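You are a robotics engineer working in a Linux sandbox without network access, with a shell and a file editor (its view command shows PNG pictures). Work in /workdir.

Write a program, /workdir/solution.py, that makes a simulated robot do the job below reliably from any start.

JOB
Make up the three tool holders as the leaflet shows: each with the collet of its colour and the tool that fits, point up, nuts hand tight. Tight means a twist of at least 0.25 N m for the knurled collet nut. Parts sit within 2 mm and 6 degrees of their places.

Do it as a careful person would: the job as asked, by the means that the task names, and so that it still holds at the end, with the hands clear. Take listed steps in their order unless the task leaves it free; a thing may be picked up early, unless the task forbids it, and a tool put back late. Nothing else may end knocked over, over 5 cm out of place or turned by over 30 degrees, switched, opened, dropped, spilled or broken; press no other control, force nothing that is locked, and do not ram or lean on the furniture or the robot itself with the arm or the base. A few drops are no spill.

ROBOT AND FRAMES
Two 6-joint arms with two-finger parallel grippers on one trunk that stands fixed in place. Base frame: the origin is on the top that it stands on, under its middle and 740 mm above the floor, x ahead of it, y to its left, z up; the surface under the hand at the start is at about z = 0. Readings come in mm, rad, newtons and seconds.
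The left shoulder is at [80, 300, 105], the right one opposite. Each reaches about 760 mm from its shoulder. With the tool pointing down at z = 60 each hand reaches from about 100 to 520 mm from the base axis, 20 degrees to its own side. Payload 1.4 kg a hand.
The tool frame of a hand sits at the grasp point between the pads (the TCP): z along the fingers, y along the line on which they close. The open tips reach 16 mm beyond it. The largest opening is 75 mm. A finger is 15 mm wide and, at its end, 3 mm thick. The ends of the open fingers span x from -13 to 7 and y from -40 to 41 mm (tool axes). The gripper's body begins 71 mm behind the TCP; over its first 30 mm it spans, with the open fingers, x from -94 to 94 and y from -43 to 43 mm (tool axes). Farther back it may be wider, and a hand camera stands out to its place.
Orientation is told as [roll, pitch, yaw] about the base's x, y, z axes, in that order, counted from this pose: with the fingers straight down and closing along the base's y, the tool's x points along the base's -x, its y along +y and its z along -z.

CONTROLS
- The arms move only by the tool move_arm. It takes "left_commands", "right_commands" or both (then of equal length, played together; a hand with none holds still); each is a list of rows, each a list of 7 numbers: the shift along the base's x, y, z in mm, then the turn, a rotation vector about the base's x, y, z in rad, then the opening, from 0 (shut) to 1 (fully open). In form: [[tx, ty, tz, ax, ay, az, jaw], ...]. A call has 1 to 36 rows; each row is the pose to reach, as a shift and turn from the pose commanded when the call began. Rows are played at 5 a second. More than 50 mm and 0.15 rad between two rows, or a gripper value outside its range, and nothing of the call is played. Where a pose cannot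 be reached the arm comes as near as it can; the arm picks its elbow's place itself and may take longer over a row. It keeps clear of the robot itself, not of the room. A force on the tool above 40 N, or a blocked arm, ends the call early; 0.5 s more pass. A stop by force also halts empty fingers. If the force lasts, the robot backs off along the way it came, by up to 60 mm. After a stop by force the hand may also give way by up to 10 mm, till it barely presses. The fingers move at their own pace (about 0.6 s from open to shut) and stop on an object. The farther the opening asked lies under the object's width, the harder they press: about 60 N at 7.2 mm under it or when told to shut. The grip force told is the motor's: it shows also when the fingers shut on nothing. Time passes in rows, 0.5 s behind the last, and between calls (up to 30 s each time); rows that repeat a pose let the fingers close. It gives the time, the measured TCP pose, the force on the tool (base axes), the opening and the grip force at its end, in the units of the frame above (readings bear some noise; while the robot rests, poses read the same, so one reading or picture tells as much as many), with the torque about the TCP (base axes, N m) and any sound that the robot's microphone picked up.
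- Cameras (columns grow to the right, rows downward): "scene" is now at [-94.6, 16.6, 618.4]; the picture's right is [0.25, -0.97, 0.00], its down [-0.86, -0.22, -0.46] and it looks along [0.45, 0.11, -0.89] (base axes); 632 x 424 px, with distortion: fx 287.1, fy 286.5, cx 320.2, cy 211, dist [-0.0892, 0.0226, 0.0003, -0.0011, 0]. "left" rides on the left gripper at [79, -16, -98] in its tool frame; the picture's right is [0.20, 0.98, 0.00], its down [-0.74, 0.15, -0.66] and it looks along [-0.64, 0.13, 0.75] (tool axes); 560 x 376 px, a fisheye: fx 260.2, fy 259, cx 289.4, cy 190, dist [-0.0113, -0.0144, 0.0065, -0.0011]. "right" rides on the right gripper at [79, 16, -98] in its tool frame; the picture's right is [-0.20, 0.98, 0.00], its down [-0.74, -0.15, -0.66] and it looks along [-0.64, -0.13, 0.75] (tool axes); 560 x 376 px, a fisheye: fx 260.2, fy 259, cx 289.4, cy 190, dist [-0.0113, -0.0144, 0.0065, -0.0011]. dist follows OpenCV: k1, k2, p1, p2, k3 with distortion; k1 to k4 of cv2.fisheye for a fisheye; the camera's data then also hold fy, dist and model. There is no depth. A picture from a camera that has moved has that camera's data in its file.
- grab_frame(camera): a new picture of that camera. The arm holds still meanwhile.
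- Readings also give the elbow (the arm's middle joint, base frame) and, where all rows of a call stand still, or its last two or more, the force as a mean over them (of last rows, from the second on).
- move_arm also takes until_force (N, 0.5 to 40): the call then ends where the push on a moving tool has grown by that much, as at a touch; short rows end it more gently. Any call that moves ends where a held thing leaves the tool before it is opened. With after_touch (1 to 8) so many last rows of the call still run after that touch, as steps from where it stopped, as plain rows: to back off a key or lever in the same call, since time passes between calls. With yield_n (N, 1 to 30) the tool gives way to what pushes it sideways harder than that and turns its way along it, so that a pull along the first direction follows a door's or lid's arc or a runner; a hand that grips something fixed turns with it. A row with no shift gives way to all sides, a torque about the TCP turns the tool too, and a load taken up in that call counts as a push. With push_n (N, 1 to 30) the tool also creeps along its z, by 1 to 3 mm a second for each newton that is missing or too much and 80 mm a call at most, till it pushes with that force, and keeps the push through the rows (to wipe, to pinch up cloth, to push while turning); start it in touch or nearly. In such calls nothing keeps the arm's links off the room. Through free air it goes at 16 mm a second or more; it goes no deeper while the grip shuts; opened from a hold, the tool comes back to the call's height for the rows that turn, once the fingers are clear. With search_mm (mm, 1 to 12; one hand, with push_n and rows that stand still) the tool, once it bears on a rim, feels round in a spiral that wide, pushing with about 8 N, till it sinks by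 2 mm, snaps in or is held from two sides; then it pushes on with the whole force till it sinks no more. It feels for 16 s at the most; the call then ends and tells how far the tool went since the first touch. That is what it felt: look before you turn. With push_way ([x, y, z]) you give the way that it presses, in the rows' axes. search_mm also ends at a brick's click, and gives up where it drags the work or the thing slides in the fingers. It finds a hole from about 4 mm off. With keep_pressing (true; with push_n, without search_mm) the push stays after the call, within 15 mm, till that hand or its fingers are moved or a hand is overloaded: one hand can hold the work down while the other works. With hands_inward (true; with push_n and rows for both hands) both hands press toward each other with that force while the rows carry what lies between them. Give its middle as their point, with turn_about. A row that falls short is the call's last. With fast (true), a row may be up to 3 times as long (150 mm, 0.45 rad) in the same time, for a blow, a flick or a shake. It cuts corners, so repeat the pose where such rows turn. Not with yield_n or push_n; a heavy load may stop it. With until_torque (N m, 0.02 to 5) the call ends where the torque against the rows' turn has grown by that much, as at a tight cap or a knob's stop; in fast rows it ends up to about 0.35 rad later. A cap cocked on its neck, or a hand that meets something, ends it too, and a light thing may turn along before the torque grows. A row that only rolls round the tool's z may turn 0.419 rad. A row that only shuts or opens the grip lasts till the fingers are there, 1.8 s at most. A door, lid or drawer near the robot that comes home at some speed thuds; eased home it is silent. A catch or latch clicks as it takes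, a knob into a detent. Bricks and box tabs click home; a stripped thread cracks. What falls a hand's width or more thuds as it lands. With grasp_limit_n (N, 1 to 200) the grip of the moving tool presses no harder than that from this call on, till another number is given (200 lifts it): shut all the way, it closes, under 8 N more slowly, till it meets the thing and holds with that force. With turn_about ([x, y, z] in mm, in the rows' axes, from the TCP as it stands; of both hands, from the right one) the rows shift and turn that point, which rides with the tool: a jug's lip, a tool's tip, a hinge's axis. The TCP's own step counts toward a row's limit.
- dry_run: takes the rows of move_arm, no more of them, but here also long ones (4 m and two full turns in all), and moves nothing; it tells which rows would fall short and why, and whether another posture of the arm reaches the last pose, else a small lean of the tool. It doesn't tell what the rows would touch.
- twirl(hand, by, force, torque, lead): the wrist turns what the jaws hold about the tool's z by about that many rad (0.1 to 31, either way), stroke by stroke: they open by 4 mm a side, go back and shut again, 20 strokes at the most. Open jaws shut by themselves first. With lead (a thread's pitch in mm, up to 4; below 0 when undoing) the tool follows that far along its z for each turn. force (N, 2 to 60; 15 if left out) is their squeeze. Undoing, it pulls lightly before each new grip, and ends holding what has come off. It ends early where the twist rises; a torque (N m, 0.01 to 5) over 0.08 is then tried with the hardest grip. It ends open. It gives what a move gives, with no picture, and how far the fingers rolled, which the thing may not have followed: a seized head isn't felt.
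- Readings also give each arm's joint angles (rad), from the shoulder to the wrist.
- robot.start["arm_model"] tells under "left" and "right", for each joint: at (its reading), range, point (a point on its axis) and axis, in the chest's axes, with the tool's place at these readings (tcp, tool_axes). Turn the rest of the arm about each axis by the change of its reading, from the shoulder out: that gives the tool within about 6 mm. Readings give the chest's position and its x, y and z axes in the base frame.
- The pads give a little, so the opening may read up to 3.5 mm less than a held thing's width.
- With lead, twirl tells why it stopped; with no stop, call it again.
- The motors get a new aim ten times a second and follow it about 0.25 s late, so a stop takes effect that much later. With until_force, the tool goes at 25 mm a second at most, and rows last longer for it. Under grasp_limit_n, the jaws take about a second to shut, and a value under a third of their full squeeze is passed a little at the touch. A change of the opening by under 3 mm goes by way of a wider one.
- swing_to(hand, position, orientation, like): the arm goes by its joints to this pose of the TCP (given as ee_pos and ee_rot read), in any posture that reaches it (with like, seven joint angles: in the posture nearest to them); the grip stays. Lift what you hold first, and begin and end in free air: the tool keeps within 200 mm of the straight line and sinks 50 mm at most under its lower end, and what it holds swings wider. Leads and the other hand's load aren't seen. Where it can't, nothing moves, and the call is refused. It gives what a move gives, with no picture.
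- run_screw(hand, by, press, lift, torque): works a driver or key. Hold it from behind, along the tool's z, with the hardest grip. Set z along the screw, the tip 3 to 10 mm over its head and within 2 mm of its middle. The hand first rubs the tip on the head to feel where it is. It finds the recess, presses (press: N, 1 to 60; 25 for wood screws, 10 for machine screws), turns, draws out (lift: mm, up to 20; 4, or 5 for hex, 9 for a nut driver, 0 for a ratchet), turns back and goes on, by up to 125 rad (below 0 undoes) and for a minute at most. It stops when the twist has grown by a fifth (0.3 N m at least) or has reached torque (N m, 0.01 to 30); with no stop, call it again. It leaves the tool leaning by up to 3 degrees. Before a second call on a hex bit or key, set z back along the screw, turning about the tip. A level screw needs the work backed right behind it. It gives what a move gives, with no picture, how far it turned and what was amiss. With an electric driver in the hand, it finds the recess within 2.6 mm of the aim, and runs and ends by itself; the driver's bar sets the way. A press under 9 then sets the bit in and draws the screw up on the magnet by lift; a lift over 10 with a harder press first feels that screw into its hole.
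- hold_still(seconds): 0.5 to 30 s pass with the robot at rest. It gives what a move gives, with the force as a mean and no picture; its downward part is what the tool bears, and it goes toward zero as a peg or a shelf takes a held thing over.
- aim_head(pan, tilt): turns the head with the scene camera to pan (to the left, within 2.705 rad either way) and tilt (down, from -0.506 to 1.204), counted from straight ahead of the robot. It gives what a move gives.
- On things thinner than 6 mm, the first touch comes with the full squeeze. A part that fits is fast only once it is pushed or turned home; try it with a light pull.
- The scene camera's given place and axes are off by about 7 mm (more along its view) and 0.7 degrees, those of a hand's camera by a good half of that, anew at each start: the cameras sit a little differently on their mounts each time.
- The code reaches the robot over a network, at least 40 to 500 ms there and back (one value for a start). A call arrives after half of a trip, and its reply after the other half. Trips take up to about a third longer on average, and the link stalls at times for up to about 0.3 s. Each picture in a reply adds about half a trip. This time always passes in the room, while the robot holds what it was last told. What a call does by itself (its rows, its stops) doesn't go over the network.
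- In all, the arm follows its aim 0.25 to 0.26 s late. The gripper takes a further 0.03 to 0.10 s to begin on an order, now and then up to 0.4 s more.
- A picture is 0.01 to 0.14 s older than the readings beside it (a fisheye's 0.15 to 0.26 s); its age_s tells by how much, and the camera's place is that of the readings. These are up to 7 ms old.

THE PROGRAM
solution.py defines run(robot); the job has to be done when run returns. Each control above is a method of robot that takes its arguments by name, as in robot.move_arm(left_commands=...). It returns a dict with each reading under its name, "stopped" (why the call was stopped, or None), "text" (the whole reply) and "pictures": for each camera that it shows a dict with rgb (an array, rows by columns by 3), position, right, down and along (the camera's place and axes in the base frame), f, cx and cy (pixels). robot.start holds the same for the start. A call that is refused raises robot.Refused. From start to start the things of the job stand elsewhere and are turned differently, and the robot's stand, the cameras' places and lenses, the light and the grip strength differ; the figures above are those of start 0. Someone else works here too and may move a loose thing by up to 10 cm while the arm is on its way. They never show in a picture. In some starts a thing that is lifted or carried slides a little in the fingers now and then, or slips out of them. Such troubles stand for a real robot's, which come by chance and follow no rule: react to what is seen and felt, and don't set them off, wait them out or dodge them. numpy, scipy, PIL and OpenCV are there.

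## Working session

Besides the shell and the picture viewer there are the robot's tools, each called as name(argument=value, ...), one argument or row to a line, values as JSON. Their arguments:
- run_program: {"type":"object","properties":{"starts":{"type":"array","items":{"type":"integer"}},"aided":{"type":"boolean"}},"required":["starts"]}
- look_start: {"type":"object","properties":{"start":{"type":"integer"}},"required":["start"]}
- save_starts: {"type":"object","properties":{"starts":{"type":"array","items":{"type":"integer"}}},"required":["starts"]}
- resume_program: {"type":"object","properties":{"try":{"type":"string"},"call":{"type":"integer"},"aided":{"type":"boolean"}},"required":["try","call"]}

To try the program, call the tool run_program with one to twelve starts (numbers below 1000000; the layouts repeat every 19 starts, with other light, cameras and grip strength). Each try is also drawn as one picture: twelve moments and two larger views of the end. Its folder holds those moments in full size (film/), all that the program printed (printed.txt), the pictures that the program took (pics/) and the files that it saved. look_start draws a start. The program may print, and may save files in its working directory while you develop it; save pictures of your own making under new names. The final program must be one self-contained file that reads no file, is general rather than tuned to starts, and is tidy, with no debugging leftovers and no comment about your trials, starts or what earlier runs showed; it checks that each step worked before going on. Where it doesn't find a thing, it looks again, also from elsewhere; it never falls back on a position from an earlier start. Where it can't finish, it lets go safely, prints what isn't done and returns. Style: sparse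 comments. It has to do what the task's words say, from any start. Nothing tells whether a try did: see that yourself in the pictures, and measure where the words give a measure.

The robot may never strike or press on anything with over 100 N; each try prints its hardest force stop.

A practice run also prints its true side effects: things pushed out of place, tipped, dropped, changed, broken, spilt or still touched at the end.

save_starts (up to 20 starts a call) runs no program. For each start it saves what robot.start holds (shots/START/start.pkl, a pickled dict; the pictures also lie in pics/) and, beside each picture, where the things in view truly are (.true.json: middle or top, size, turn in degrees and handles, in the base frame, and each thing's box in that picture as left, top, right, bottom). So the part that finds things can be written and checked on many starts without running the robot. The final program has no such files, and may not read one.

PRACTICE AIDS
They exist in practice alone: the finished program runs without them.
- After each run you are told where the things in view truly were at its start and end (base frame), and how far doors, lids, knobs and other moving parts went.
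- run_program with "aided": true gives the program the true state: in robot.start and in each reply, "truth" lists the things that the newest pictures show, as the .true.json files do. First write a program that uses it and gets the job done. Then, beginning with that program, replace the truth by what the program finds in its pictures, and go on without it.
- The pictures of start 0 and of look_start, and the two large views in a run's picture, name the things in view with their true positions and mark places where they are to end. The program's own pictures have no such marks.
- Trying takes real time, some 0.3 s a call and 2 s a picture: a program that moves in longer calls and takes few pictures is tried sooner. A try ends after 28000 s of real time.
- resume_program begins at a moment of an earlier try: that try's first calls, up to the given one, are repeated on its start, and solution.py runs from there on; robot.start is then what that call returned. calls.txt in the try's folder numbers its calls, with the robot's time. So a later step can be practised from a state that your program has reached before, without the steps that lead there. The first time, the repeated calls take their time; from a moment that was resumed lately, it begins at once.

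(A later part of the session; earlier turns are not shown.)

```bash
cd /workdir; cat src/a* src/b*
```

```text
"""Makes up three collet holders: collets first, then tools, then nuts, hand tight."""
from contextlib import suppress
from functools import cache, cached_property
from itertools import combinations, compress, permutations, product

import cv2
import numpy as np
from scipy.ndimage import maximum_filter
from scipy.optimize import linear_sum_assignment
from scipy.spatial.transform import Rotation

UP = np.array([0., 0., 1.])
DOWN = np.diag([-1., 1., -1.])
SPINS = np.radians(np.arange(-180, 180, 12))
HANDS = ('left', 'right')
COLOURS = ('red', 'yellow', 'blue')


def unit(v):
    v = np.asarray(v, float)
    return v / (np.linalg.norm(v, axis=-1, keepdims=True) + 1e-12)


def norm(v):
    return np.linalg.norm(v, axis=-1)


def rot(v):
    return cv2.Rodrigues(np.array(v, float))[0]


def rotvec(R):
    return Rotation.from_matrix(R).as_rotvec()


def angle(a, b):
    return float(np.arccos(np.clip(unit(a) @ unit(b), -1, 1)))


def swing(a, b):
    """Rotation vector that takes direction a to direction b."""
    return unit(np.cross(a, b)) * angle(a, b)


def wrap(a):
    return (a + np.pi) % (2 * np.pi) - np.pi


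def heading(a):
    return np.array([np.cos(a), np.sin(a), 0.])


class Pose:
    def __init__(self, p=(0, 0, 0), R=np.eye(3)):
        self.p, self.R = np.array(p, float), np.array(R, float)

    def __call__(self, X):
        return np.asarray(X, float) @ self.R.T + self.p

    def __matmul__(self, other):
        return Pose(self(other.p), self.R @ other.R)

    @property
    def z(self):
        return self.R[:, 2]

    def inv(self):
        return Pose(-self.p @ self.R, self.R.T)

    def local(self, X):
        return (np.asarray(X, float) - self.p) @ self.R

    def moved(self, shift=(0, 0, 0), turn=(0, 0, 0), about=None):
        R = rot(turn)
        about = self.p if about is None else about
        return Pose(about + R @ (self.p - about) + shift, R @ self.R)

    def to(self, other):
        return other.p - self.p, rotvec(other.R @ self.R.T)


def axis_pose(p, axis):
    axis = unit(axis)
    side = unit(np.cross(axis, (1, 0, 0) if abs(axis[0]) < .8 else (0, 1, 0)))
    return Pose(p, np.array([np.cross(side, axis), side, axis]).T)


class Picture:
    """A camera frame with its lens; `given` is the camera pose that came with it."""

    def __init__(self, data):
        self.rgb = np.asarray(data['rgb'], np.float32)
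        u, _, vt = np.linalg.svd(np.array([data['right'], data['down'], data['along']], float).T)
        self.given = self.pose = Pose(data['position'], u @ vt)
        self.f = np.array([data['f'], data.get('fy', data['f'])])
        self.c = np.array([data['cx'], data['cy']])
        self.k = np.r_[data.get('dist', ()), np.zeros(5)]
        self.fisheye = data.get('model') == 'fisheye'
        h, w = self.rgb.shape[:2]
        self.free = np.zeros((h, w), np.uint8)
        self.free[2:-2, 2:-2] = 1
        if self.fisheye:
            v, u = np.mgrid[:h, :w]
            self.free[np.hypot(u - self.c[0], v - self.c[1]) > 1.05 * self.f[0]] = 0
        self.tone = np.sqrt(self.rgb + 6)

    def lens(self, X):
        k = self.k
        if self.fisheye:
            r = np.hypot(X[..., 0], X[..., 1]) + 1e-9
            t = np.arctan2(r, X[..., 2])
            s = np.minimum(t, 1.5) ** 2
            d = t * (1 + s * (k[0] + s * (k[1] + s * (k[2] + s * k[3]))))
            return X[..., :2] * (d / r)[..., None] * self.f + self.c
        z = np.maximum(X[..., 2], 1.)
        x, y = X[..., 0] / z, X[..., 1] / z
        s = np.minimum(x * x + y * y, 4.)
        g = 1 + s * (k[0] + s * (k[1] + s * k[4]))
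        return np.stack([x * g + 2 * k[2] * x * y + k[3] * (s + 2 * x * x),
                         y * g + 2 * k[3] * x * y + k[2] * (s + 2 * y * y)], -1) * self.f + self.c

    def project(self, X):
        return self.lens(self.pose.local(X))

    def rays(self, uv):
        """Directions in the camera's own axes."""
        uv = np.asarray(uv, float)
        m = (uv - self.c) / self.f
        for _ in range(8):
            if self.fisheye:
                t = norm(m)[..., None]
                X = np.concatenate([unit(m) * np.sin(t), np.cos(t)], -1)
            else:
                X = np.concatenate([m, np.ones_like(m[..., :1])], -1)
            m = m + (uv - self.lens(100 * X)) / self.f
        return unit(X)

    def on_plane(self, uv, z):
        d = self.rays(uv) @ self.pose.R.T
        return self.pose.p + d * ((z - self.pose.p[2]) / np.minimum(d[..., 2:], -1e-3))

    def shows(self, uv):
        return sample(self.free, uv, cv2.INTER_NEAREST) > 0

    @cached_property
    def slopes(self):
        tone = cv2.GaussianBlur(self.tone, (0, 0), 1.1)
        return [cv2.Sobel(tone, cv2.CV_32F, *d) / 4 * self.free[..., None] for d in ((1, 0), (0, 1))]

    @cached_property
    def tints(self):
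        """Maps from 0 to 1 of the colours that matter, all measured against the bench top."""
        uv = self.project(grid(self.pose.p + (350 * np.eye(3)[0] if not self.fisheye else 0), 300, 12))
        log = np.log(self.rgb + 8)
        bench = sample(log, uv)[self.shows(uv)]
        log = log - np.median(bench if len(bench) > 50 else log[self.free > 0], 0)
        light, warm, cool = log.mean(2), log[..., 0] - log[..., 1], log[..., 2] - log[..., 1]
        dull = ramp(warm, .55, .42) * ramp(np.abs(cool), .3, .2)
        return dict(red=ramp(warm, .45, .7) * ramp(cool, -.35, -.2),
                    yellow=ramp(cool, -.22, -.42) * ramp(warm, .1, .2) * ramp(warm, .9, .7),
                    blue=ramp(cool, .26, .38) * ramp(warm, .12, 0),
                    pale=ramp(light + 2 * warm, .35, .65) * ramp(light, -.1, .1) * dull,
                    dark=ramp(3 * (warm + cool) - .8 * light, .42, .68) * ramp(light, .3, .15) * dull,
                    bench=ramp(np.abs(warm) + np.abs(cool), .16, .08) * ramp(np.abs(light + .15), .75, .55))


def ramp(x, zero, one):
    return np.clip((x - zero) / (one - zero), 0, 1)


def grid(centre, half, step):
    x, y = (np.arange(-h, h + 1e-6, step) for h in np.broadcast_to(half, 2))
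    return np.stack(np.meshgrid(x + centre[0], y + centre[1], [0.]), -1)[:, :, 0]


def fill(mask, uv, value=1):
    hull = cv2.convexHull(np.round(8 * np.clip(uv.reshape(-1, 2), -3000, 3000)).astype(np.int32))
    return cv2.fillConvexPoly(mask, hull, value, shift=3)


def grown(mask, by):
    return cv2.dilate(mask.astype(np.uint8), cv2.getStructuringElement(cv2.MORPH_ELLIPSE, (2 * by + 1,) * 2)) > 0


def sample(image, uv, how=cv2.INTER_LINEAR):
    uv = np.asarray(uv)
    flat = np.clip(uv.reshape(-1, 2), -9, 9000).astype(np.float32)
    n = len(flat)
    grid = np.zeros((n // 512 + 1, 512, 2), np.float32)
    grid.reshape(-1, 2)[:n] = flat
    out = cv2.remap(image, grid, None, how, borderMode=cv2.BORDER_REPLICATE)
    return out.reshape(-1, *image.shape[2:])[:n].reshape(uv.shape[:-1] + image.shape[2:])


class Edges:
    """Points on a model's edges, with their tangents and the number of the edge."""

    def __init__(self, X, T, tag=0):
        self.X = np.asarray(X, float).reshape(-1, 3)
        self.T = np.broadcast_to(T, self.X.shape)
        self.tag = np.broadcast_to(tag, len(self.X))

    def __len__(self):
        return len(self.X)

    def __getitem__(self, keep):
        return Edges(self.X[keep], self.T[keep], self.tag[keep])

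    def placed(self, pose):
        return Edges(pose(self.X), self.T @ pose.R.T, self.tag)

    @staticmethod
    def join(parts):
        parts = [Edges([], UP), *parts]
        return Edges(*(np.concatenate([getattr(e, a) for e in parts]) for a in ('X', 'T', 'tag')))

    @staticmethod
    def line(a, b, step, tag=0):
        a, b = np.array(a, float), np.array(b, float)
        n = max(1, int(norm(b - a) / step))
        return Edges(a + (b - a) * (np.arange(n)[:, None] + .5) / n, unit(b - a), tag)

    @staticmethod
    def circle(centre, r, step, tag=0):
        t = np.linspace(0, 2 * np.pi, max(8, int(2 * np.pi * r / step)), endpoint=False)
        c, s = np.cos(t), np.sin(t)
        return Edges(np.c_[r * c, r * s, 0 * t] + centre, np.c_[-s, c, 0 * t], tag)


class Lathe:
    """A turned part: its (radius, height) profile, and the circles and flanks that show as edges."""

    def __init__(self, profile, circles, flanks):
        self.profile, self.circles, self.flanks = np.array(profile, float), circles, flanks
        self.radius, self.height = self.profile.max(0)
        pairs = np.c_[self.profile[:-1], self.profile[1:]]
        self.cones = pairs[pairs[:, 3] > pairs[:, 1]]

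    def edges(self, pose, eye, pixels=2.5):
        e = pose.local(eye)
        step = pixels * norm(e - UP * self.height / 2) / 260
        parts = [Edges.circle(UP * z, r, step, i) for i, (r, z) in enumerate(self.circles)]
        for i, (r0, z0, r1, z1) in enumerate(self.flanks, len(parts)):
            c = (r0 - (r1 - r0) / (z1 - z0) * (z0 - e[2])) / (norm(e[:2]) + 1e-6)
            for side in (-1, 1) if abs(c) < 1 else ():
                out = heading(np.arctan2(e[1], e[0]) + side * np.arccos(c))
                parts.append(Edges.line(*[r0 * out + z0 * UP, r1 * out + z1 * UP][::side], step, i))
        edges = Edges.join(parts).placed(pose)
        return edges[~self.hides(pose, eye, edges.X)]

    def hides(self, pose, eye, X, grow=-.35):
        X = pose.local(X)
        D = pose.local(eye) - X
        r0, z0, r1, z1 = self.cones.T[:, :, None]
        slope = (r1 - r0) / (z1 - z0)
        dz = np.where(np.abs(D[:, 2]) < 1e-6, 1e-6, D[:, 2])
        ta, tb = (z0 - grow - X[:, 2]) / dz, (z1 + grow - X[:, 2]) / dz
        lo, hi = np.maximum(np.minimum(ta, tb), 0), np.minimum(np.maximum(ta, tb), 1)
        r, dr = r0 + slope * (X[:, 2] - z0) + grow, slope * dz
        a = (D[:, :2] ** 2).sum(1) - dr ** 2
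        b = (D[:, :2] * X[:, :2]).sum(1) - r * dr
        c = (X[:, :2] ** 2).sum(1) - r ** 2
        nearest = np.clip(-b / np.maximum(a, 1e-9), lo, hi)
        depth = np.min([(a * t + 2 * b) * t + c for t in (lo, hi, nearest)], 0)
        return ((lo < hi) & (depth < 0)).any(0)

    def distance(self, pose, X):
        X = pose.local(X)
        r0, z0, r1, z1 = self.cones.T[:, :, None]
        out, over = norm(X[:, :2]) - np.maximum(r0, r1), np.maximum(z0 - X[:, 2], X[:, 2] - z1)
        return (np.hypot(np.maximum(out, 0), np.maximum(over, 0)) + np.minimum(np.maximum(out, over), 0)).min(0)

    def pieces(self):
        """Convex pieces, each as a cloud of points."""
        ring = Edges.circle(0 * UP, 1, .35).X
        return [np.r_[ring * r0 + UP * z0, ring * r1 + UP * z1] for r0, z0, r1, z1 in self.cones]


class Prism:
    """A convex (x, z) section, counter-clockwise, drawn out to both sides along y."""

    def __init__(self, section, half, holes=()):
        self.section, self.half, self.holes = np.array(section, float), half, holes
        run = unit(np.roll(self.section, -1, 0) - self.section)
        self.normals = np.r_[np.c_[run[:, 1], 0 * run[:, 0], -run[:, 0]], [(0, 1, 0), (0, -1, 0)]]
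        self.offsets = np.r_[(self.normals[:-2, ::2] * self.section).sum(1), half, half]
        self.radius, self.height = np.hypot(half, np.abs(self.section[:, 0]).max()), self.section[:, 1].max()

    def edges(self, pose, eye):
        step = norm(eye - pose.p) / 90
        ends = [[(x, y, z) for x, z in self.section] for y in (-self.half, self.half)]
        parts = [Edges.line(a, b, step, 0) for a, b in zip(*ends)]
        parts += [Edges.line(end[i], end[i - 1], step, 1) for end in ends for i in range(len(end))]
        parts += [Edges.circle((0, y, self.height), r, .7 * step, 2) for y, r in self.holes]
        edges = Edges.join(parts).placed(pose)
        return edges[~self.hides(pose, eye, edges.X)]

    def hides(self, pose, eye, X, grow=-.35):
        start = pose.local(X) @ self.normals.T - self.offsets - grow
        rate = pose.local(eye) @ self.normals.T - self.offsets - grow - start
        t = -start / np.where(np.abs(rate) < 1e-9, 1e-9, rate)
        return np.where(rate < 0, t, 0).max(1).clip(0) < np.where(rate >= 0, t, 1).min(1).clip(None, 1)

    def distance(self, pose, X):
        d = pose.local(X) @ self.normals.T - self.offsets
        a, b = d[:, :-2].max(1), d[:, -2:].max(1)
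        return np.hypot(np.maximum(a, 0), np.maximum(b, 0)) + np.minimum(np.maximum(a, b), 0)

    def pieces(self):
        cuts = np.linspace(-self.half, self.half, 7)
        return [np.array([(x, y, z) for x, z in self.section for y in pair]) for pair in zip(cuts, cuts[1:])]


def box(width, length, height, holes=()):
    x = width / 2
    return Prism([(-x, 0), (x, 0), (x, height), (-x, height)], length / 2, holes)


def screen(pic, edges):
    """Pixels and normals of edges that are given in the camera's axes."""
    uv = pic.lens(edges.X)
    t = unit(pic.lens(edges.X + .2 * edges.T) - uv)
    return uv, np.c_[t[:, 1], -t[:, 0]]


def contrast(pic, uv, normal, offsets):
    """Change of tone across an edge at each offset along its normal."""
    along = np.c_[-normal[:, 1], normal[:, 0]]
    at = uv[:, None] + normal[:, None] * offsets[None, :, None]
    total = 0
    for side in (-.7, .7):
        base = at + side * along[:, None]
        total = total + sample(pic.tone, base + .6 * normal[:, None]) - sample(pic.tone, base - .6 * normal[:, None])
    return total / 2


def strength(change):
    grey = change @ np.float32([.3, .55, .15])
    return np.sqrt(grey ** 2 + .7 * ((change - grey[..., None]) ** 2).sum(-1))


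def snap(pic, uv, normal, reach):
    """Offset of the likeliest image edge along each normal, and the trust in it."""
    offsets = np.arange(-int(2 * reach) - 1, int(2 * reach) + 2) * .5
    s = strength(contrast(pic, uv, normal, offsets))
    peak = (s[:, 1:-1] >= s[:, :-2]) & (s[:, 1:-1] > s[:, 2:])
    merit = peak * np.minimum(s[:, 1:-1], 1.5 + .2 * s[:, 1:-1]) * np.exp(-(offsets[1:-1] / reach) ** 2)
    i, j = np.arange(len(uv)), merit.argmax(1) + 1
    a, b, c = s[i, j - 1], s[i, j], s[i, j + 1]
    found = offsets[j] + np.clip(.25 * (c - a) / np.maximum(2 * b - a - c, 1e-6), -.25, .25)
    return found, np.clip((b - .15) / .6, 0, 1) * peak.any(1)


class Fit:
    """Slides a model onto a picture's edges.

    `place(x)` gives the model's pose in the camera's axes for parameters x that are scaled to
    a prior of 0 +- 1; `outline(x)` gives its visible edges in the model's own axes.
    """

    def __init__(self, pic, place, outline, x, reaches):
        self.x = x = np.array(x, float)
        self.score, self.count, self.info = 0., 0, np.zeros((len(x), len(x)))
        self.edges, self.hits = Edges.join([]), np.zeros(0)
        for reach in reaches:
            edges = outline(x)
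            uv, normal = screen(pic, edges.placed(place(x)))
            keep = pic.shows(uv)
            if keep.sum() < 12:
                return
            edges, uv, normal = edges[keep], uv[keep], normal[keep]
            miss, trust = snap(pic, uv, normal, reach)
            J = np.array([((pic.lens(place(x + d)(edges.X)) - uv) * normal).sum(1)
                          for d in 1e-3 * np.eye(len(x))]).T / 1e-3
            step = np.zeros(len(x))
            for spread in (reach, reach / 2, reach / 3.5, reach / 3.5):
                w = trust / (1 + ((miss - J @ step) / spread) ** 2) ** 2
                self.info = J.T @ (J * w[:, None])
                step = np.linalg.solve(self.info + np.eye(len(x)), J.T @ (w * miss) - x)
            self.x = x = x + step
        self.edges, self.miss, self.trust = edges, miss - J @ step, trust
        self.hits = trust * np.exp(-(self.miss / .8) ** 2)
        self.score, self.count = self.hits.mean(), self.hits.sum()

    def share(self, *tags):
        """The score of some of the edges alone."""
        chosen = np.isin(self.edges.tag, tags)
        return self.hits[chosen].sum() / (chosen.sum() + 1)


def seeds(pic, place, edges, n, most):
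    """Parameters within the prior that lay the edges well on the picture, by a coarse search."""
    uv, normal = screen(pic, edges.placed(place(np.zeros(n))))
    keep = np.flatnonzero(pic.shows(uv))
    keep = keep[::len(keep) // 200 + 1]
    if len(keep) < 12:
        return [np.zeros(n)]
    X, uv, normal = edges.X[keep], uv[keep], normal[keep].astype(np.float32)
    J = np.array([pic.lens(place(d)(X)) - uv for d in 1e-3 * np.eye(n)]) / 1e-3
    ways, pixels, _ = np.linalg.svd((J * normal).sum(-1) / np.sqrt(len(X)), full_matrices=False)
    counts = np.minimum(2.2 * pixels[:3], (22, 22, 7)).astype(int)
    steps = np.stack(np.meshgrid(*(np.arange(-c, c + 1) * 2.5 / (c + .5) for c in counts)), -1)
    x = steps @ ways[:, :3].T
    at = uv + np.tensordot(x, J, 1)
    (sx, sy), nx, ny = (sample(slope, at) for slope in pic.slopes), normal[:, :1], normal[:, 1:]
    merit = np.clip(strength(sx * nx + sy * ny) - 1.5 * strength(sy * nx - sx * ny), 0, .8).sum(-1)
    merit = merit * (1 - .01 * norm(steps) ** 2)
    top = (merit == maximum_filter(merit, 3)) & (merit >= .75 * merit.max())
    return list(x[top][np.argsort(-merit[top])[:most]])


def best_fit(pic, place, outline, n, most=3, reaches=(3, 2.5, 2, 1.5, 1.5)):
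    starts = seeds(pic, place, outline(np.zeros(n)), n, most)
    return max((Fit(pic, place, outline, x, reaches) for x in starts), key=lambda fit: fit.count - .5 * fit.x @ fit.x)
```

```bash
cd /workdir; cat src/c* src/d* src/e*
```

```text
HOLDER = Lathe([(28.7, 12), (28.7, 43), (23, 45), (23, 49.5), (19, 53), (19, 55), (23, 58.7), (23, 63.7),
                (15.8, 63.7), (15.8, 99), (15, 100.1)],
               [(15, 100.1), (12.4, 100.1), (15.8, 86.8), (15.8, 76.9), (15.8, 63.7), (23, 63.7), (23, 58.7),
                (23, 49.5), (28.7, 43), (28.7, 12)],
               [(15.8, 64, 15.8, 99), (28.7, 13, 28.7, 42)])
NUT = Lathe([(20.8, 0), (20.8, 17.7), (18.6, 22)], [(20.8, 1.2), (21, 17.7), (18.6, 22), (10.1, 22), (16.3, 0)],
            [(20.7, 1, 20.7, 17)])
SHANKS = dict(red=(4., 66.), yellow=(5., 74.), blue=(6., 83.))
COLLETS = {c: Lathe([(9.3, 0), (12.1, 23), (12.8, 24.5), (12.8, 25.5), (12.8, 30), (10.4, 30), (10.4, 34)],
                    [(9.2, .8), (12.6, 25.8), (12.8, 30), (10.3, 33.8), (r + .4, 34)],
                    [(12.7, 25, 12.7, 30), (9.6, 1, 12, 23)])
           for c, (r, _) in SHANKS.items()}


def tool_shape(r, h, pointed):
    tip = (.3, h) if pointed else (r, h)
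    neck = h - 4.3 if pointed else h - .3
    return Lathe([(r - .9, 0), (r, 1.3), (r, neck), tip], [(r - .9, 0), tip][:2 - pointed],
                 [(r, neck, *tip)] * pointed + [(r, 1.3, r, 12), (r, 12, r, 46), (r - .2, 46, r - .2, neck)])


TOOLS = {c: tool_shape(r - .45, h, c == 'yellow') for c, (r, h) in SHANKS.items()}
# Heights of a part's lower end: where it meets the opening that takes it, and where it comes to rest.
MOUTHS = dict(collet=100., tool=111., nut=100.)
SEATS = dict(collet=77., tool=77., nut=95.)
NUT_HOME, THREAD_LEAD = 89., 1.5 / (2 * np.pi)
PLATE = box(80, 320, 12)
LUG = box(16, 18, 42)
COLLET_BLOCK = box(55.5, 169.5, 18, [(y, 12) for y in (-56, 0, 56)])
TOOL_BLOCK = box(55.5, 169.5, 26)
TOOL_SLOTS = [np.array([0., y, 4.]) for y in (-56, 0, 56)]
LEVELS = (0, PLATE.height, COLLET_BLOCK.height, TOOL_BLOCK.height)
LEAFLET = Prism([(0, 0), (193, 0), (141, 265)], 210)
POST_FOOT = Lathe([(58, 0), (58, 15), (44, 15), (44, 50)], [], [])
POST = Lathe([(34, 0), (34, 330)], [], [])
ARM_FOOT = Lathe([(52, 0), (52, 150)], [], [])
ARM_PLATE = box(84, 204, 3)
# Sections of a finger in the tool frame: z, near x, far x, inner y, outer y.
FINGER = np.array([(16, 7.2, -4.7, 0, 2.8), (-9.7, 7.1, -26.1, .7, 7.4), (-20, 7.4, -36.1, 1.6, 11.2),
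                   (-35, 7.4, -48.3, 2.2, 17.5), (-48, 6.8, -62, 3, 23.4), (-55, 6.8, -75, 3, 24),
                   (-68, 6.8, -75, 3, 24)])


def finger_corners(gap):
    z, near, far, inner, outer = FINGER.T
    return np.array([np.stack([np.c_[x, side * (y + gap / 2), z] for x, y in
                               ((near, inner), (near, outer), (far, outer), (far, inner))], 1) for side in (-1, 1)])


def gripper_mask(pic, mount, gap):
    mask = np.zeros_like(pic.free)
    for uv in pic.lens(mount.local(finger_corners(gap))):
        for i in range(len(uv) - 1):
            fill(mask, uv[i:i + 2])
    for y in np.linspace(-1, .75, 8) * (gap / 2 + 26):
        body = [(x, y + dy, z) for x in (8, -95) for dy in (0, gap / 8 + 7) for z in (-59, -130)]
        fill(mask, pic.lens(mount.local(body)))
    return mask


def finger_edges(pic, mount, gap):
    parts = []
    for c in finger_corners(gap):
        parts += [Edges.line(c[i, j], c[i + 1, j], 1.5) for j, n in ((0, 1), (1, 4), (3, 2)) for i in range(n)]
        parts += [Edges.line(c[0, 0], c[0, 3], 1), Edges.line(c[0, 0], c[0, 1], .4)[2:-2]]
    edges = Edges.join(parts)
    uv, normal = screen(pic, edges.placed(mount.inv()))
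    mask = gripper_mask(pic, mount, gap)
    return edges[sample(mask, uv + 2 * normal, cv2.INTER_NEAREST) != sample(mask, uv - 2 * normal, cv2.INTER_NEAREST)]


def holder_poses(fixture):
    return [fixture @ Pose((0, y, 0)) for y in (100, 0, -100)]


def fixture_edges(fixture, eye):
    step = norm(eye - fixture.p) / 80
    corners = np.array([(1, 1, 1), (-1, 1, 1), (-1, -1, 1), (1, -1, 1)])
    plate = corners * (39.6, 158.8, 12)
    parts = [Edges.line(plate[i], plate[i - 1], step, 20) for i in range(4)]
    parts += [Edges.circle(c, 5.9, .7 * step, 21) for c in corners * (26.9, 146.9, 12.4)]
    parts = [Edges.join(parts).placed(fixture)]
    label = [Edges.line(UP * 18.5 - 28.9 * heading(a), UP * 36.9 - 28.9 * heading(a), .7 * step, 22)
             for a in (-.58, .58)]
    label += [e[e.X[:, 0] < -24.5] for e in (Edges.circle(UP * z, 28.9, .7 * step, 22) for z in (18.5, 36.9))]
    for pose in holder_poses(fixture):
        parts += [HOLDER.edges(pose, eye, 3), Edges.join(label).placed(pose)]
    edges = Edges.join(parts)
    for pose in holder_poses(fixture):
        edges = edges[~HOLDER.hides(pose, eye, edges.X)]
    return edges


@cache
def hand_balls(gap, camera_y):
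    balls = []
    for z in (14.5, 8, 1, -7, -16, -26, -37, -48, -60):
        near, far, inner, outer = (np.interp(-z, -FINGER[:, 0], FINGER[:, i]) for i in (1, 2, 3, 4))
        r = (outer - inner) / 2
        for x in np.linspace(near - r, far + r, int((near - far) / (r + 4)) + 1):
            balls += [(x, side * (gap / 2 + inner + r), z, 1.25 * r) for side in (-1, 1)]
    wide = max(gap / 2 + 6, 25)
    balls += [(x, y, -80, 18) for x in (-11, -35, -60, -84) for y in np.linspace(-wide, wide, 5)]
    balls += [(-44, 0, -125, 42), (-84, 0, -166, 46), (80, camera_y, -100, 24)]
    balls += [(x, camera_y, z, 14) for x, z in ((55, -113), (35, -122), (15, -131))]
    return np.array(balls, float)


class Chain:
    """An arm's geometry, and a running estimate of how the real hand differs from its readings.

    Joints: yaw, shoulder, elbow, wrist pitch, wrist side, roll.
    Errors: six joint zeros, shift and tilt of the base, sag of four joints, the camera's mount.
    """

    SPREAD = np.r_[np.radians([1, 1, 1, 3, 3, 3]), 14, 14, 8, np.radians([.3, .6, .2, .2, .25, .2]),
                   3, 3, 3, np.radians([.35] * 3)]
    LEVERS = np.array([400, 400, 350, 220, 170, 90])
    PLAY = np.radians([.15, .06, .06, .1, .12, .15])

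    def __init__(self, model, chest):
        used = [0, 1, 3, 4, 5, 6]
        point, axis = np.array(model['point'])[used] + chest, np.array(model['axis'])[used]
        tool = Pose(np.array(model['tcp']) + chest, Rotation.from_matrix(np.array(model['tool_axes']).T).as_matrix())
        wrist = point[5] + axis[5] * ((point[4] - point[5]) @ axis[5])
        self.base = np.r_[point[0, :2], point[1, 2]]
        self.wrist = tool.local(wrist)
        self.links = norm(np.diff([self.base, *point[1:4], wrist], axis=0))
        out = unit((wrist - self.base) * (1, 1, 0))
        sign = np.sign((axis * [UP, *[np.cross(UP, out)] * 3, out, -tool.z]).sum(1))
        spans = np.array(model['range'])[used] - np.array(model['at'])[used, None]
        self.limits = np.sort(self.joints(tool)[:, None] + sign[:, None] * spans)
        self.error = np.zeros(21)
        self.error[13:15] = np.radians([.5, .3])
        self.info = np.diag(self.SPREAD ** -2.)
        self.given_mount, self.trim, self.side = None, Pose(), np.sign(self.base[1])

    def joints(self, pose):
        offset, upper, fore, hand = self.links
        w = pose(self.wrist) - self.base
        yaw = np.arctan2(w[1], w[0])
        R = rot(-yaw * UP) @ pose.R @ DOWN
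        pitch, side, roll = np.arctan2(R[0, 2], R[2, 2]), -np.arcsin(np.clip(R[1, 2], -1, 1)), np.arctan2(*R[1, :2])
        r, z = np.hypot(w[0], w[1]) - offset + hand * np.sin(pitch), w[2] + hand * np.cos(pitch)
        elbow = np.arccos(np.clip((r * r + z * z - upper ** 2 - fore ** 2) / (2 * upper * fore), -1, 1))
        shoulder = np.arctan2(r, z) - np.arctan2(fore * np.sin(elbow), upper + fore * np.cos(elbow))
        return np.array([yaw, shoulder, elbow, pitch + np.pi / 2 - shoulder - elbow, side, roll])

    def skeleton(self, q):
        """Shoulder, elbow, wrist pitch joint and wrist centre."""
        lean = np.array([np.pi / 2, q[1], q[1] + q[2], q[1] + q[2] + q[3] + np.pi / 2])
        steps = self.links[:, None] * (np.sin(lean)[:, None] * heading(q[0]) + np.cos(lean)[:, None] * UP)
        return self.base + np.cumsum(steps, 0)

    def pose(self, q):
        R = rot(q[0] * UP) @ rot((0, q[1] + q[2] + q[3] - np.pi / 2, 0)) @ rot((q[4], 0, 0)) @ rot(q[5] * UP) @ DOWN
        return Pose(self.skeleton(q)[3] - R @ self.wrist, R)

    def bias(self, q, error):
        weight = self.pose(q)((-35, 0, -100))
        arms = weight - self.skeleton(q)
        levers = np.r_[arms[:3] @ heading(q[0]), -arms[3] @ heading(q[0] + np.pi / 2)] / 100
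        return error[:6] + np.r_[0, error[11:15] * (levers - (3, 2.5, 0, 0)), 0]

    def footing(self, error):
        return self.trim @ Pose().moved(error[6:9], (*error[9:11], 0), self.base)

    def mount(self, error=None):
        error = self.error if error is None else error
        return self.given_mount.moved(error[15:18], error[18:21])

    def real(self, q, error=None):
        error = self.error if error is None else error
        return self.footing(error) @ self.pose(q + self.bias(q, error))

    def solve(self, real):
        """Motor angles that bring the real hand to a pose."""
        q = self.joints(self.footing(self.error).inv() @ real)
        return q - self.bias(q - self.error[:6], self.error)

    def slack(self, q):
        """How far the joints stay from their ends, and the elbow from being stretched."""
        return min((q - self.limits[:, 0]).min(), (self.limits[:, 1] - q).min(), (q[2] - .3) / 2)

    def body(self, q, gap):
        """Centres and radii of balls that cover the hand and the arm."""
        balls = hand_balls(round(gap), -16 * self.side)
        joints = self.footing(self.error)(self.skeleton(q))
        links = np.concatenate([np.linspace(joints[i], joints[i + 1], n)[1:] for i, n in enumerate((7, 7, 3))])[1:]
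        return np.r_[self.real(q)(balls[:, :3]), links], np.r_[balls[:, 3], np.full(len(links), 50)]

    def leeway(self, q, gap):
        """How far the hand stays from where the robot would refuse to come nearer to itself."""
        balls = hand_balls(round(gap), -16 * self.side)
        X = self.pose(q)(balls[:, :3])
        shoulder, elbow = self.skeleton(q)[:2]
        upper = np.clip((X - shoulder) @ unit(elbow - shoulder), 0, self.links[1])[:, None] * unit(elbow - shoulder)
        foot = np.abs(X - np.where(X[:, 1:2] * self.side > 0, (1, 1, 0), (1, -1, 0)) * self.base)
        apart = [norm(X - shoulder) - 49, norm(X - shoulder - upper) - 32,
                 norm(np.maximum(foot - (0, 0, 85), 0)) - 49, norm(np.maximum(foot - (30, 88, 55), 0)) - 12]
        return (apart - balls[:, 3]).min()

    def learn(self, residual, covariance):
        before, weight = self.error, np.linalg.inv(covariance)
        for _ in range(2):
            r = residual(self.error)
            J = np.array([(residual(self.error + d) - r) for d in np.diag(1e-3 * self.SPREAD)]).T / (1e-3 * self.SPREAD)
            info = self.info + J.T @ weight @ J
            self.error = self.error - np.linalg.solve(info, J.T @ weight @ r + self.info @ (self.error - before))
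        self.info = info

    def camera_doubt(self, q):
        """Covariances of the camera's pose: from play in the joints, and from the errors' estimate."""
        camera = self.real(q) @ self.mount()
        play = np.array([np.r_[camera.to(self.real(q + d) @ self.mount())] for d in np.diag(self.PLAY)])
        J = np.array([np.r_[camera.to(self.real(q, self.error + d) @ self.mount(self.error + d))]
                      for d in np.diag(1e-3 * self.SPREAD)]).T / (1e-3 * self.SPREAD)
        return play.T @ play + np.diag([.4] * 3 + [.0015] * 3) ** 2, J @ np.linalg.solve(self.info, J.T)


class Trouble(Exception):
    """A step did not work out and has to be tried again."""


class DeadEnd(Trouble):
    """Trying the step again right now would not help."""


class Arm(Chain):
    """Moves one hand. `aim` is the pose last commanded, in the terms of the readings."""

    OPENING = 75.
    FRICTION = np.array([(-5, -9, -16, -7, -4, -4), (5, 9, 6, 7, 4, 4)]) / 1000
    BACKLASH = np.array([1.5, 0, 0, 0, .5, .7]) / 1000

    def __init__(self, robot, name):
        start = robot.start
        super().__init__(start['arm_model'][name], np.array(start['chest position']))
        self.robot, self.name, self.q = robot, name, np.zeros(6)
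        self.note(start)
        self.aim, self.jaw = self.reading, 1.
        self.held, self.hold, self.views, self.shunned = None, None, 0, []
        self.lead, self.rest = self.FRICTION.copy(), self.q

    def note(self, reply):
        self.reply = reply
        get = lambda key: np.array(reply[f'{self.name}_{key}'], float)
        self.reading = Pose(get('ee_pos'), Rotation.from_euler('xyz', get('ee_rot')).as_matrix() @ DOWN)
        self.track(self.reading)
        self.gap, self.force, self.torque = float(get('finger_gap')), get('wrist_force'), get('ft_torque')

    def track(self, reading):
        motors = self.joints(reading)
        self.q = np.clip(self.q, motors - self.BACKLASH, motors + self.BACKLASH)

    @property
    def tool(self):
        return self.real(self.q)

    @property
    def load(self):
        return self.tool @ self.hold

    def play(self, path, gap=None, **options):
        """Runs through motor angles, one set a row; tells whether the torque asked for ended it."""
        if gap is not None:
            self.jaw = float(np.clip(gap / self.OPENING, 0, 1))
        path = self.paced(path[:1], 40) + path[1:]
        for i in range(0, len(path), 36):
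            poses = [self.pose(q) for q in path[i:i + 36]]
            rows = [np.r_[(*self.aim.to(p), self.jaw)].tolist() for p in poses]
            try:
                self.note(self.robot.move_arm(**{self.name + '_commands': rows}, **options))
            except self.robot.Refused as refusal:
                raise Trouble(f'a move was refused: {refusal}')
            stopped = self.reply['stopped'] or ('out of reach' if 'out of reach' in self.reply['text'] else None)
            self.aim = self.reading if stopped else poses[-1]
            if self.held:
                self.held.pose = self.load
                if self.gap < self.held.shape.radius:
                    self.held.lose()
                    self.held = None
                    raise Trouble('it slipped out of the fingers')
            if stopped and 'torque' in stopped and 'until_torque' in options:
                return True
            if stopped:
                raise Trouble(stopped)
        return False

    def paced(self, path, step):
        """Rows through the given motor angles, each of which moves the hand by about `step` mm at most."""
        path = np.array([self.joints(self.aim), *path])
        poses = [self.pose(q) for q in path]
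        moves = [a.to(b) for a, b in zip(poses, poses[1:])]
        time = np.cumsum([0] + [max(norm(shift) / step, norm(turn) / .12, 1e-6) for shift, turn in moves])
        rows = np.linspace(0, time[-1], int(time[-1]) + 2)[1:]
        return list(np.array([np.interp(rows, time, joint) for joint in path.T]).T)

    def straight(self, start, end, step):
        shift, turn = start.to(end)
        count = int(max(norm(shift) / step, norm(turn) / .1)) + 1
        return [self.solve(start.moved(shift * i / count, turn * i / count)) for i in range(1, count + 1)]

    def follow(self, path, gap=None, free=True, **options):
        """Plays a path with each joint led on by as much as friction holds it back."""
        command, at = self.joints(self.aim), self.q
        way, rows = np.full(6, -1), []
        for q in path:
            busy = np.abs(q - at) * self.LEVERS > .2
            way, at = np.where(busy, q > at, way), np.where(busy, q, at)
            command = np.where(busy, q + self.lead[way, range(6)], command)
            rows.append(command)
        stopped = self.play(rows, gap, **options)
        if free and not stopped:
            moved = np.flatnonzero(way >= 0)
            self.lead[way[moved], moved] = np.clip(command - self.q, -.05, .05)[moved]
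        return stopped

    def go(self, pose, step=12, **options):
        return self.follow(self.straight(self.tool, pose, step), **options)

    def settle(self, pose, within=.4, step=12):
        """Moves until the lower end of what is held, or else the grasp point, is where it should be."""
        point = self.hold.p if self.held else np.zeros(3)
        for attempt in range(9):
            self.go(pose, step)
            if norm((self.tool(point) - pose(point)) * (1, 1, .4)) < within * (1 + attempt / 8):
                break

    def lower(self, aim, start, floor, step, push=15):
        """Lowers what is held through the poses `aim(height)`; tells whether it got there without being held up."""
        for height in np.linspace(start, floor, max(round((start - floor) / step), 1) + 1)[1:]:
            before = self.load.p[2]
            self.go(aim(height), 2.7, free=False)
            LOG and print('  sank', self.load.p - (aim(0) @ self.hold).p, self.force)  #D
            if self.force[2] > push or self.load.p[2] > max(height + 5.5, before - .45 * step):
                return False
        return True

    def grip(self, gap, **options):
        self.play([self.joints(self.aim)] * 2, gap, **options)

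    def spans(self, part, hold):
        return abs(self.gap + 1.25 - part.span(hold)) < (1 if part.kind == 'tool' else 2.8)

    def picture(self):
        pic = Picture(self.robot.grab_frame(camera=self.name)['pictures'][self.name])
        if self.given_mount is None:
            self.given_mount = self.reading.inv() @ pic.given
        self.track(pic.given @ self.given_mount.inv())
        if self.held is None:
            self.find_mount(pic)
        pic.free[grown(gripper_mask(pic, self.mount(), self.gap), 3)] = 0
        pic.pose = self.tool @ self.mount()
        return pic

    def find_mount(self, pic):
        """Reads the camera's place on the hand from where the fingers show."""
        known = np.linalg.inv(self.info)[16, 16] < .5 ** 2
        start, scale = self.error[15:], self.SPREAD[15:]
        mount = lambda x: self.given_mount.moved(*(start + x * scale).reshape(2, 3))
        edges = finger_edges(pic, self.mount(), self.gap)
        view, outline = lambda x: mount(x).inv(), lambda x: edges
        fit = (Fit(pic, view, outline, np.zeros(6), (3, 2, 1.5)) if known else
               best_fit(pic, view, outline, 6, 5, (6, 5, 4, 3, 2, 1.5)))
        if fit.score > .6:
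            covariance = np.linalg.inv(fit.info / 2 + .01 * np.eye(6)) + .1 ** 2 * np.eye(6)
            self.learn(lambda error: (error[15:] - start) / scale - fit.x, covariance)
```

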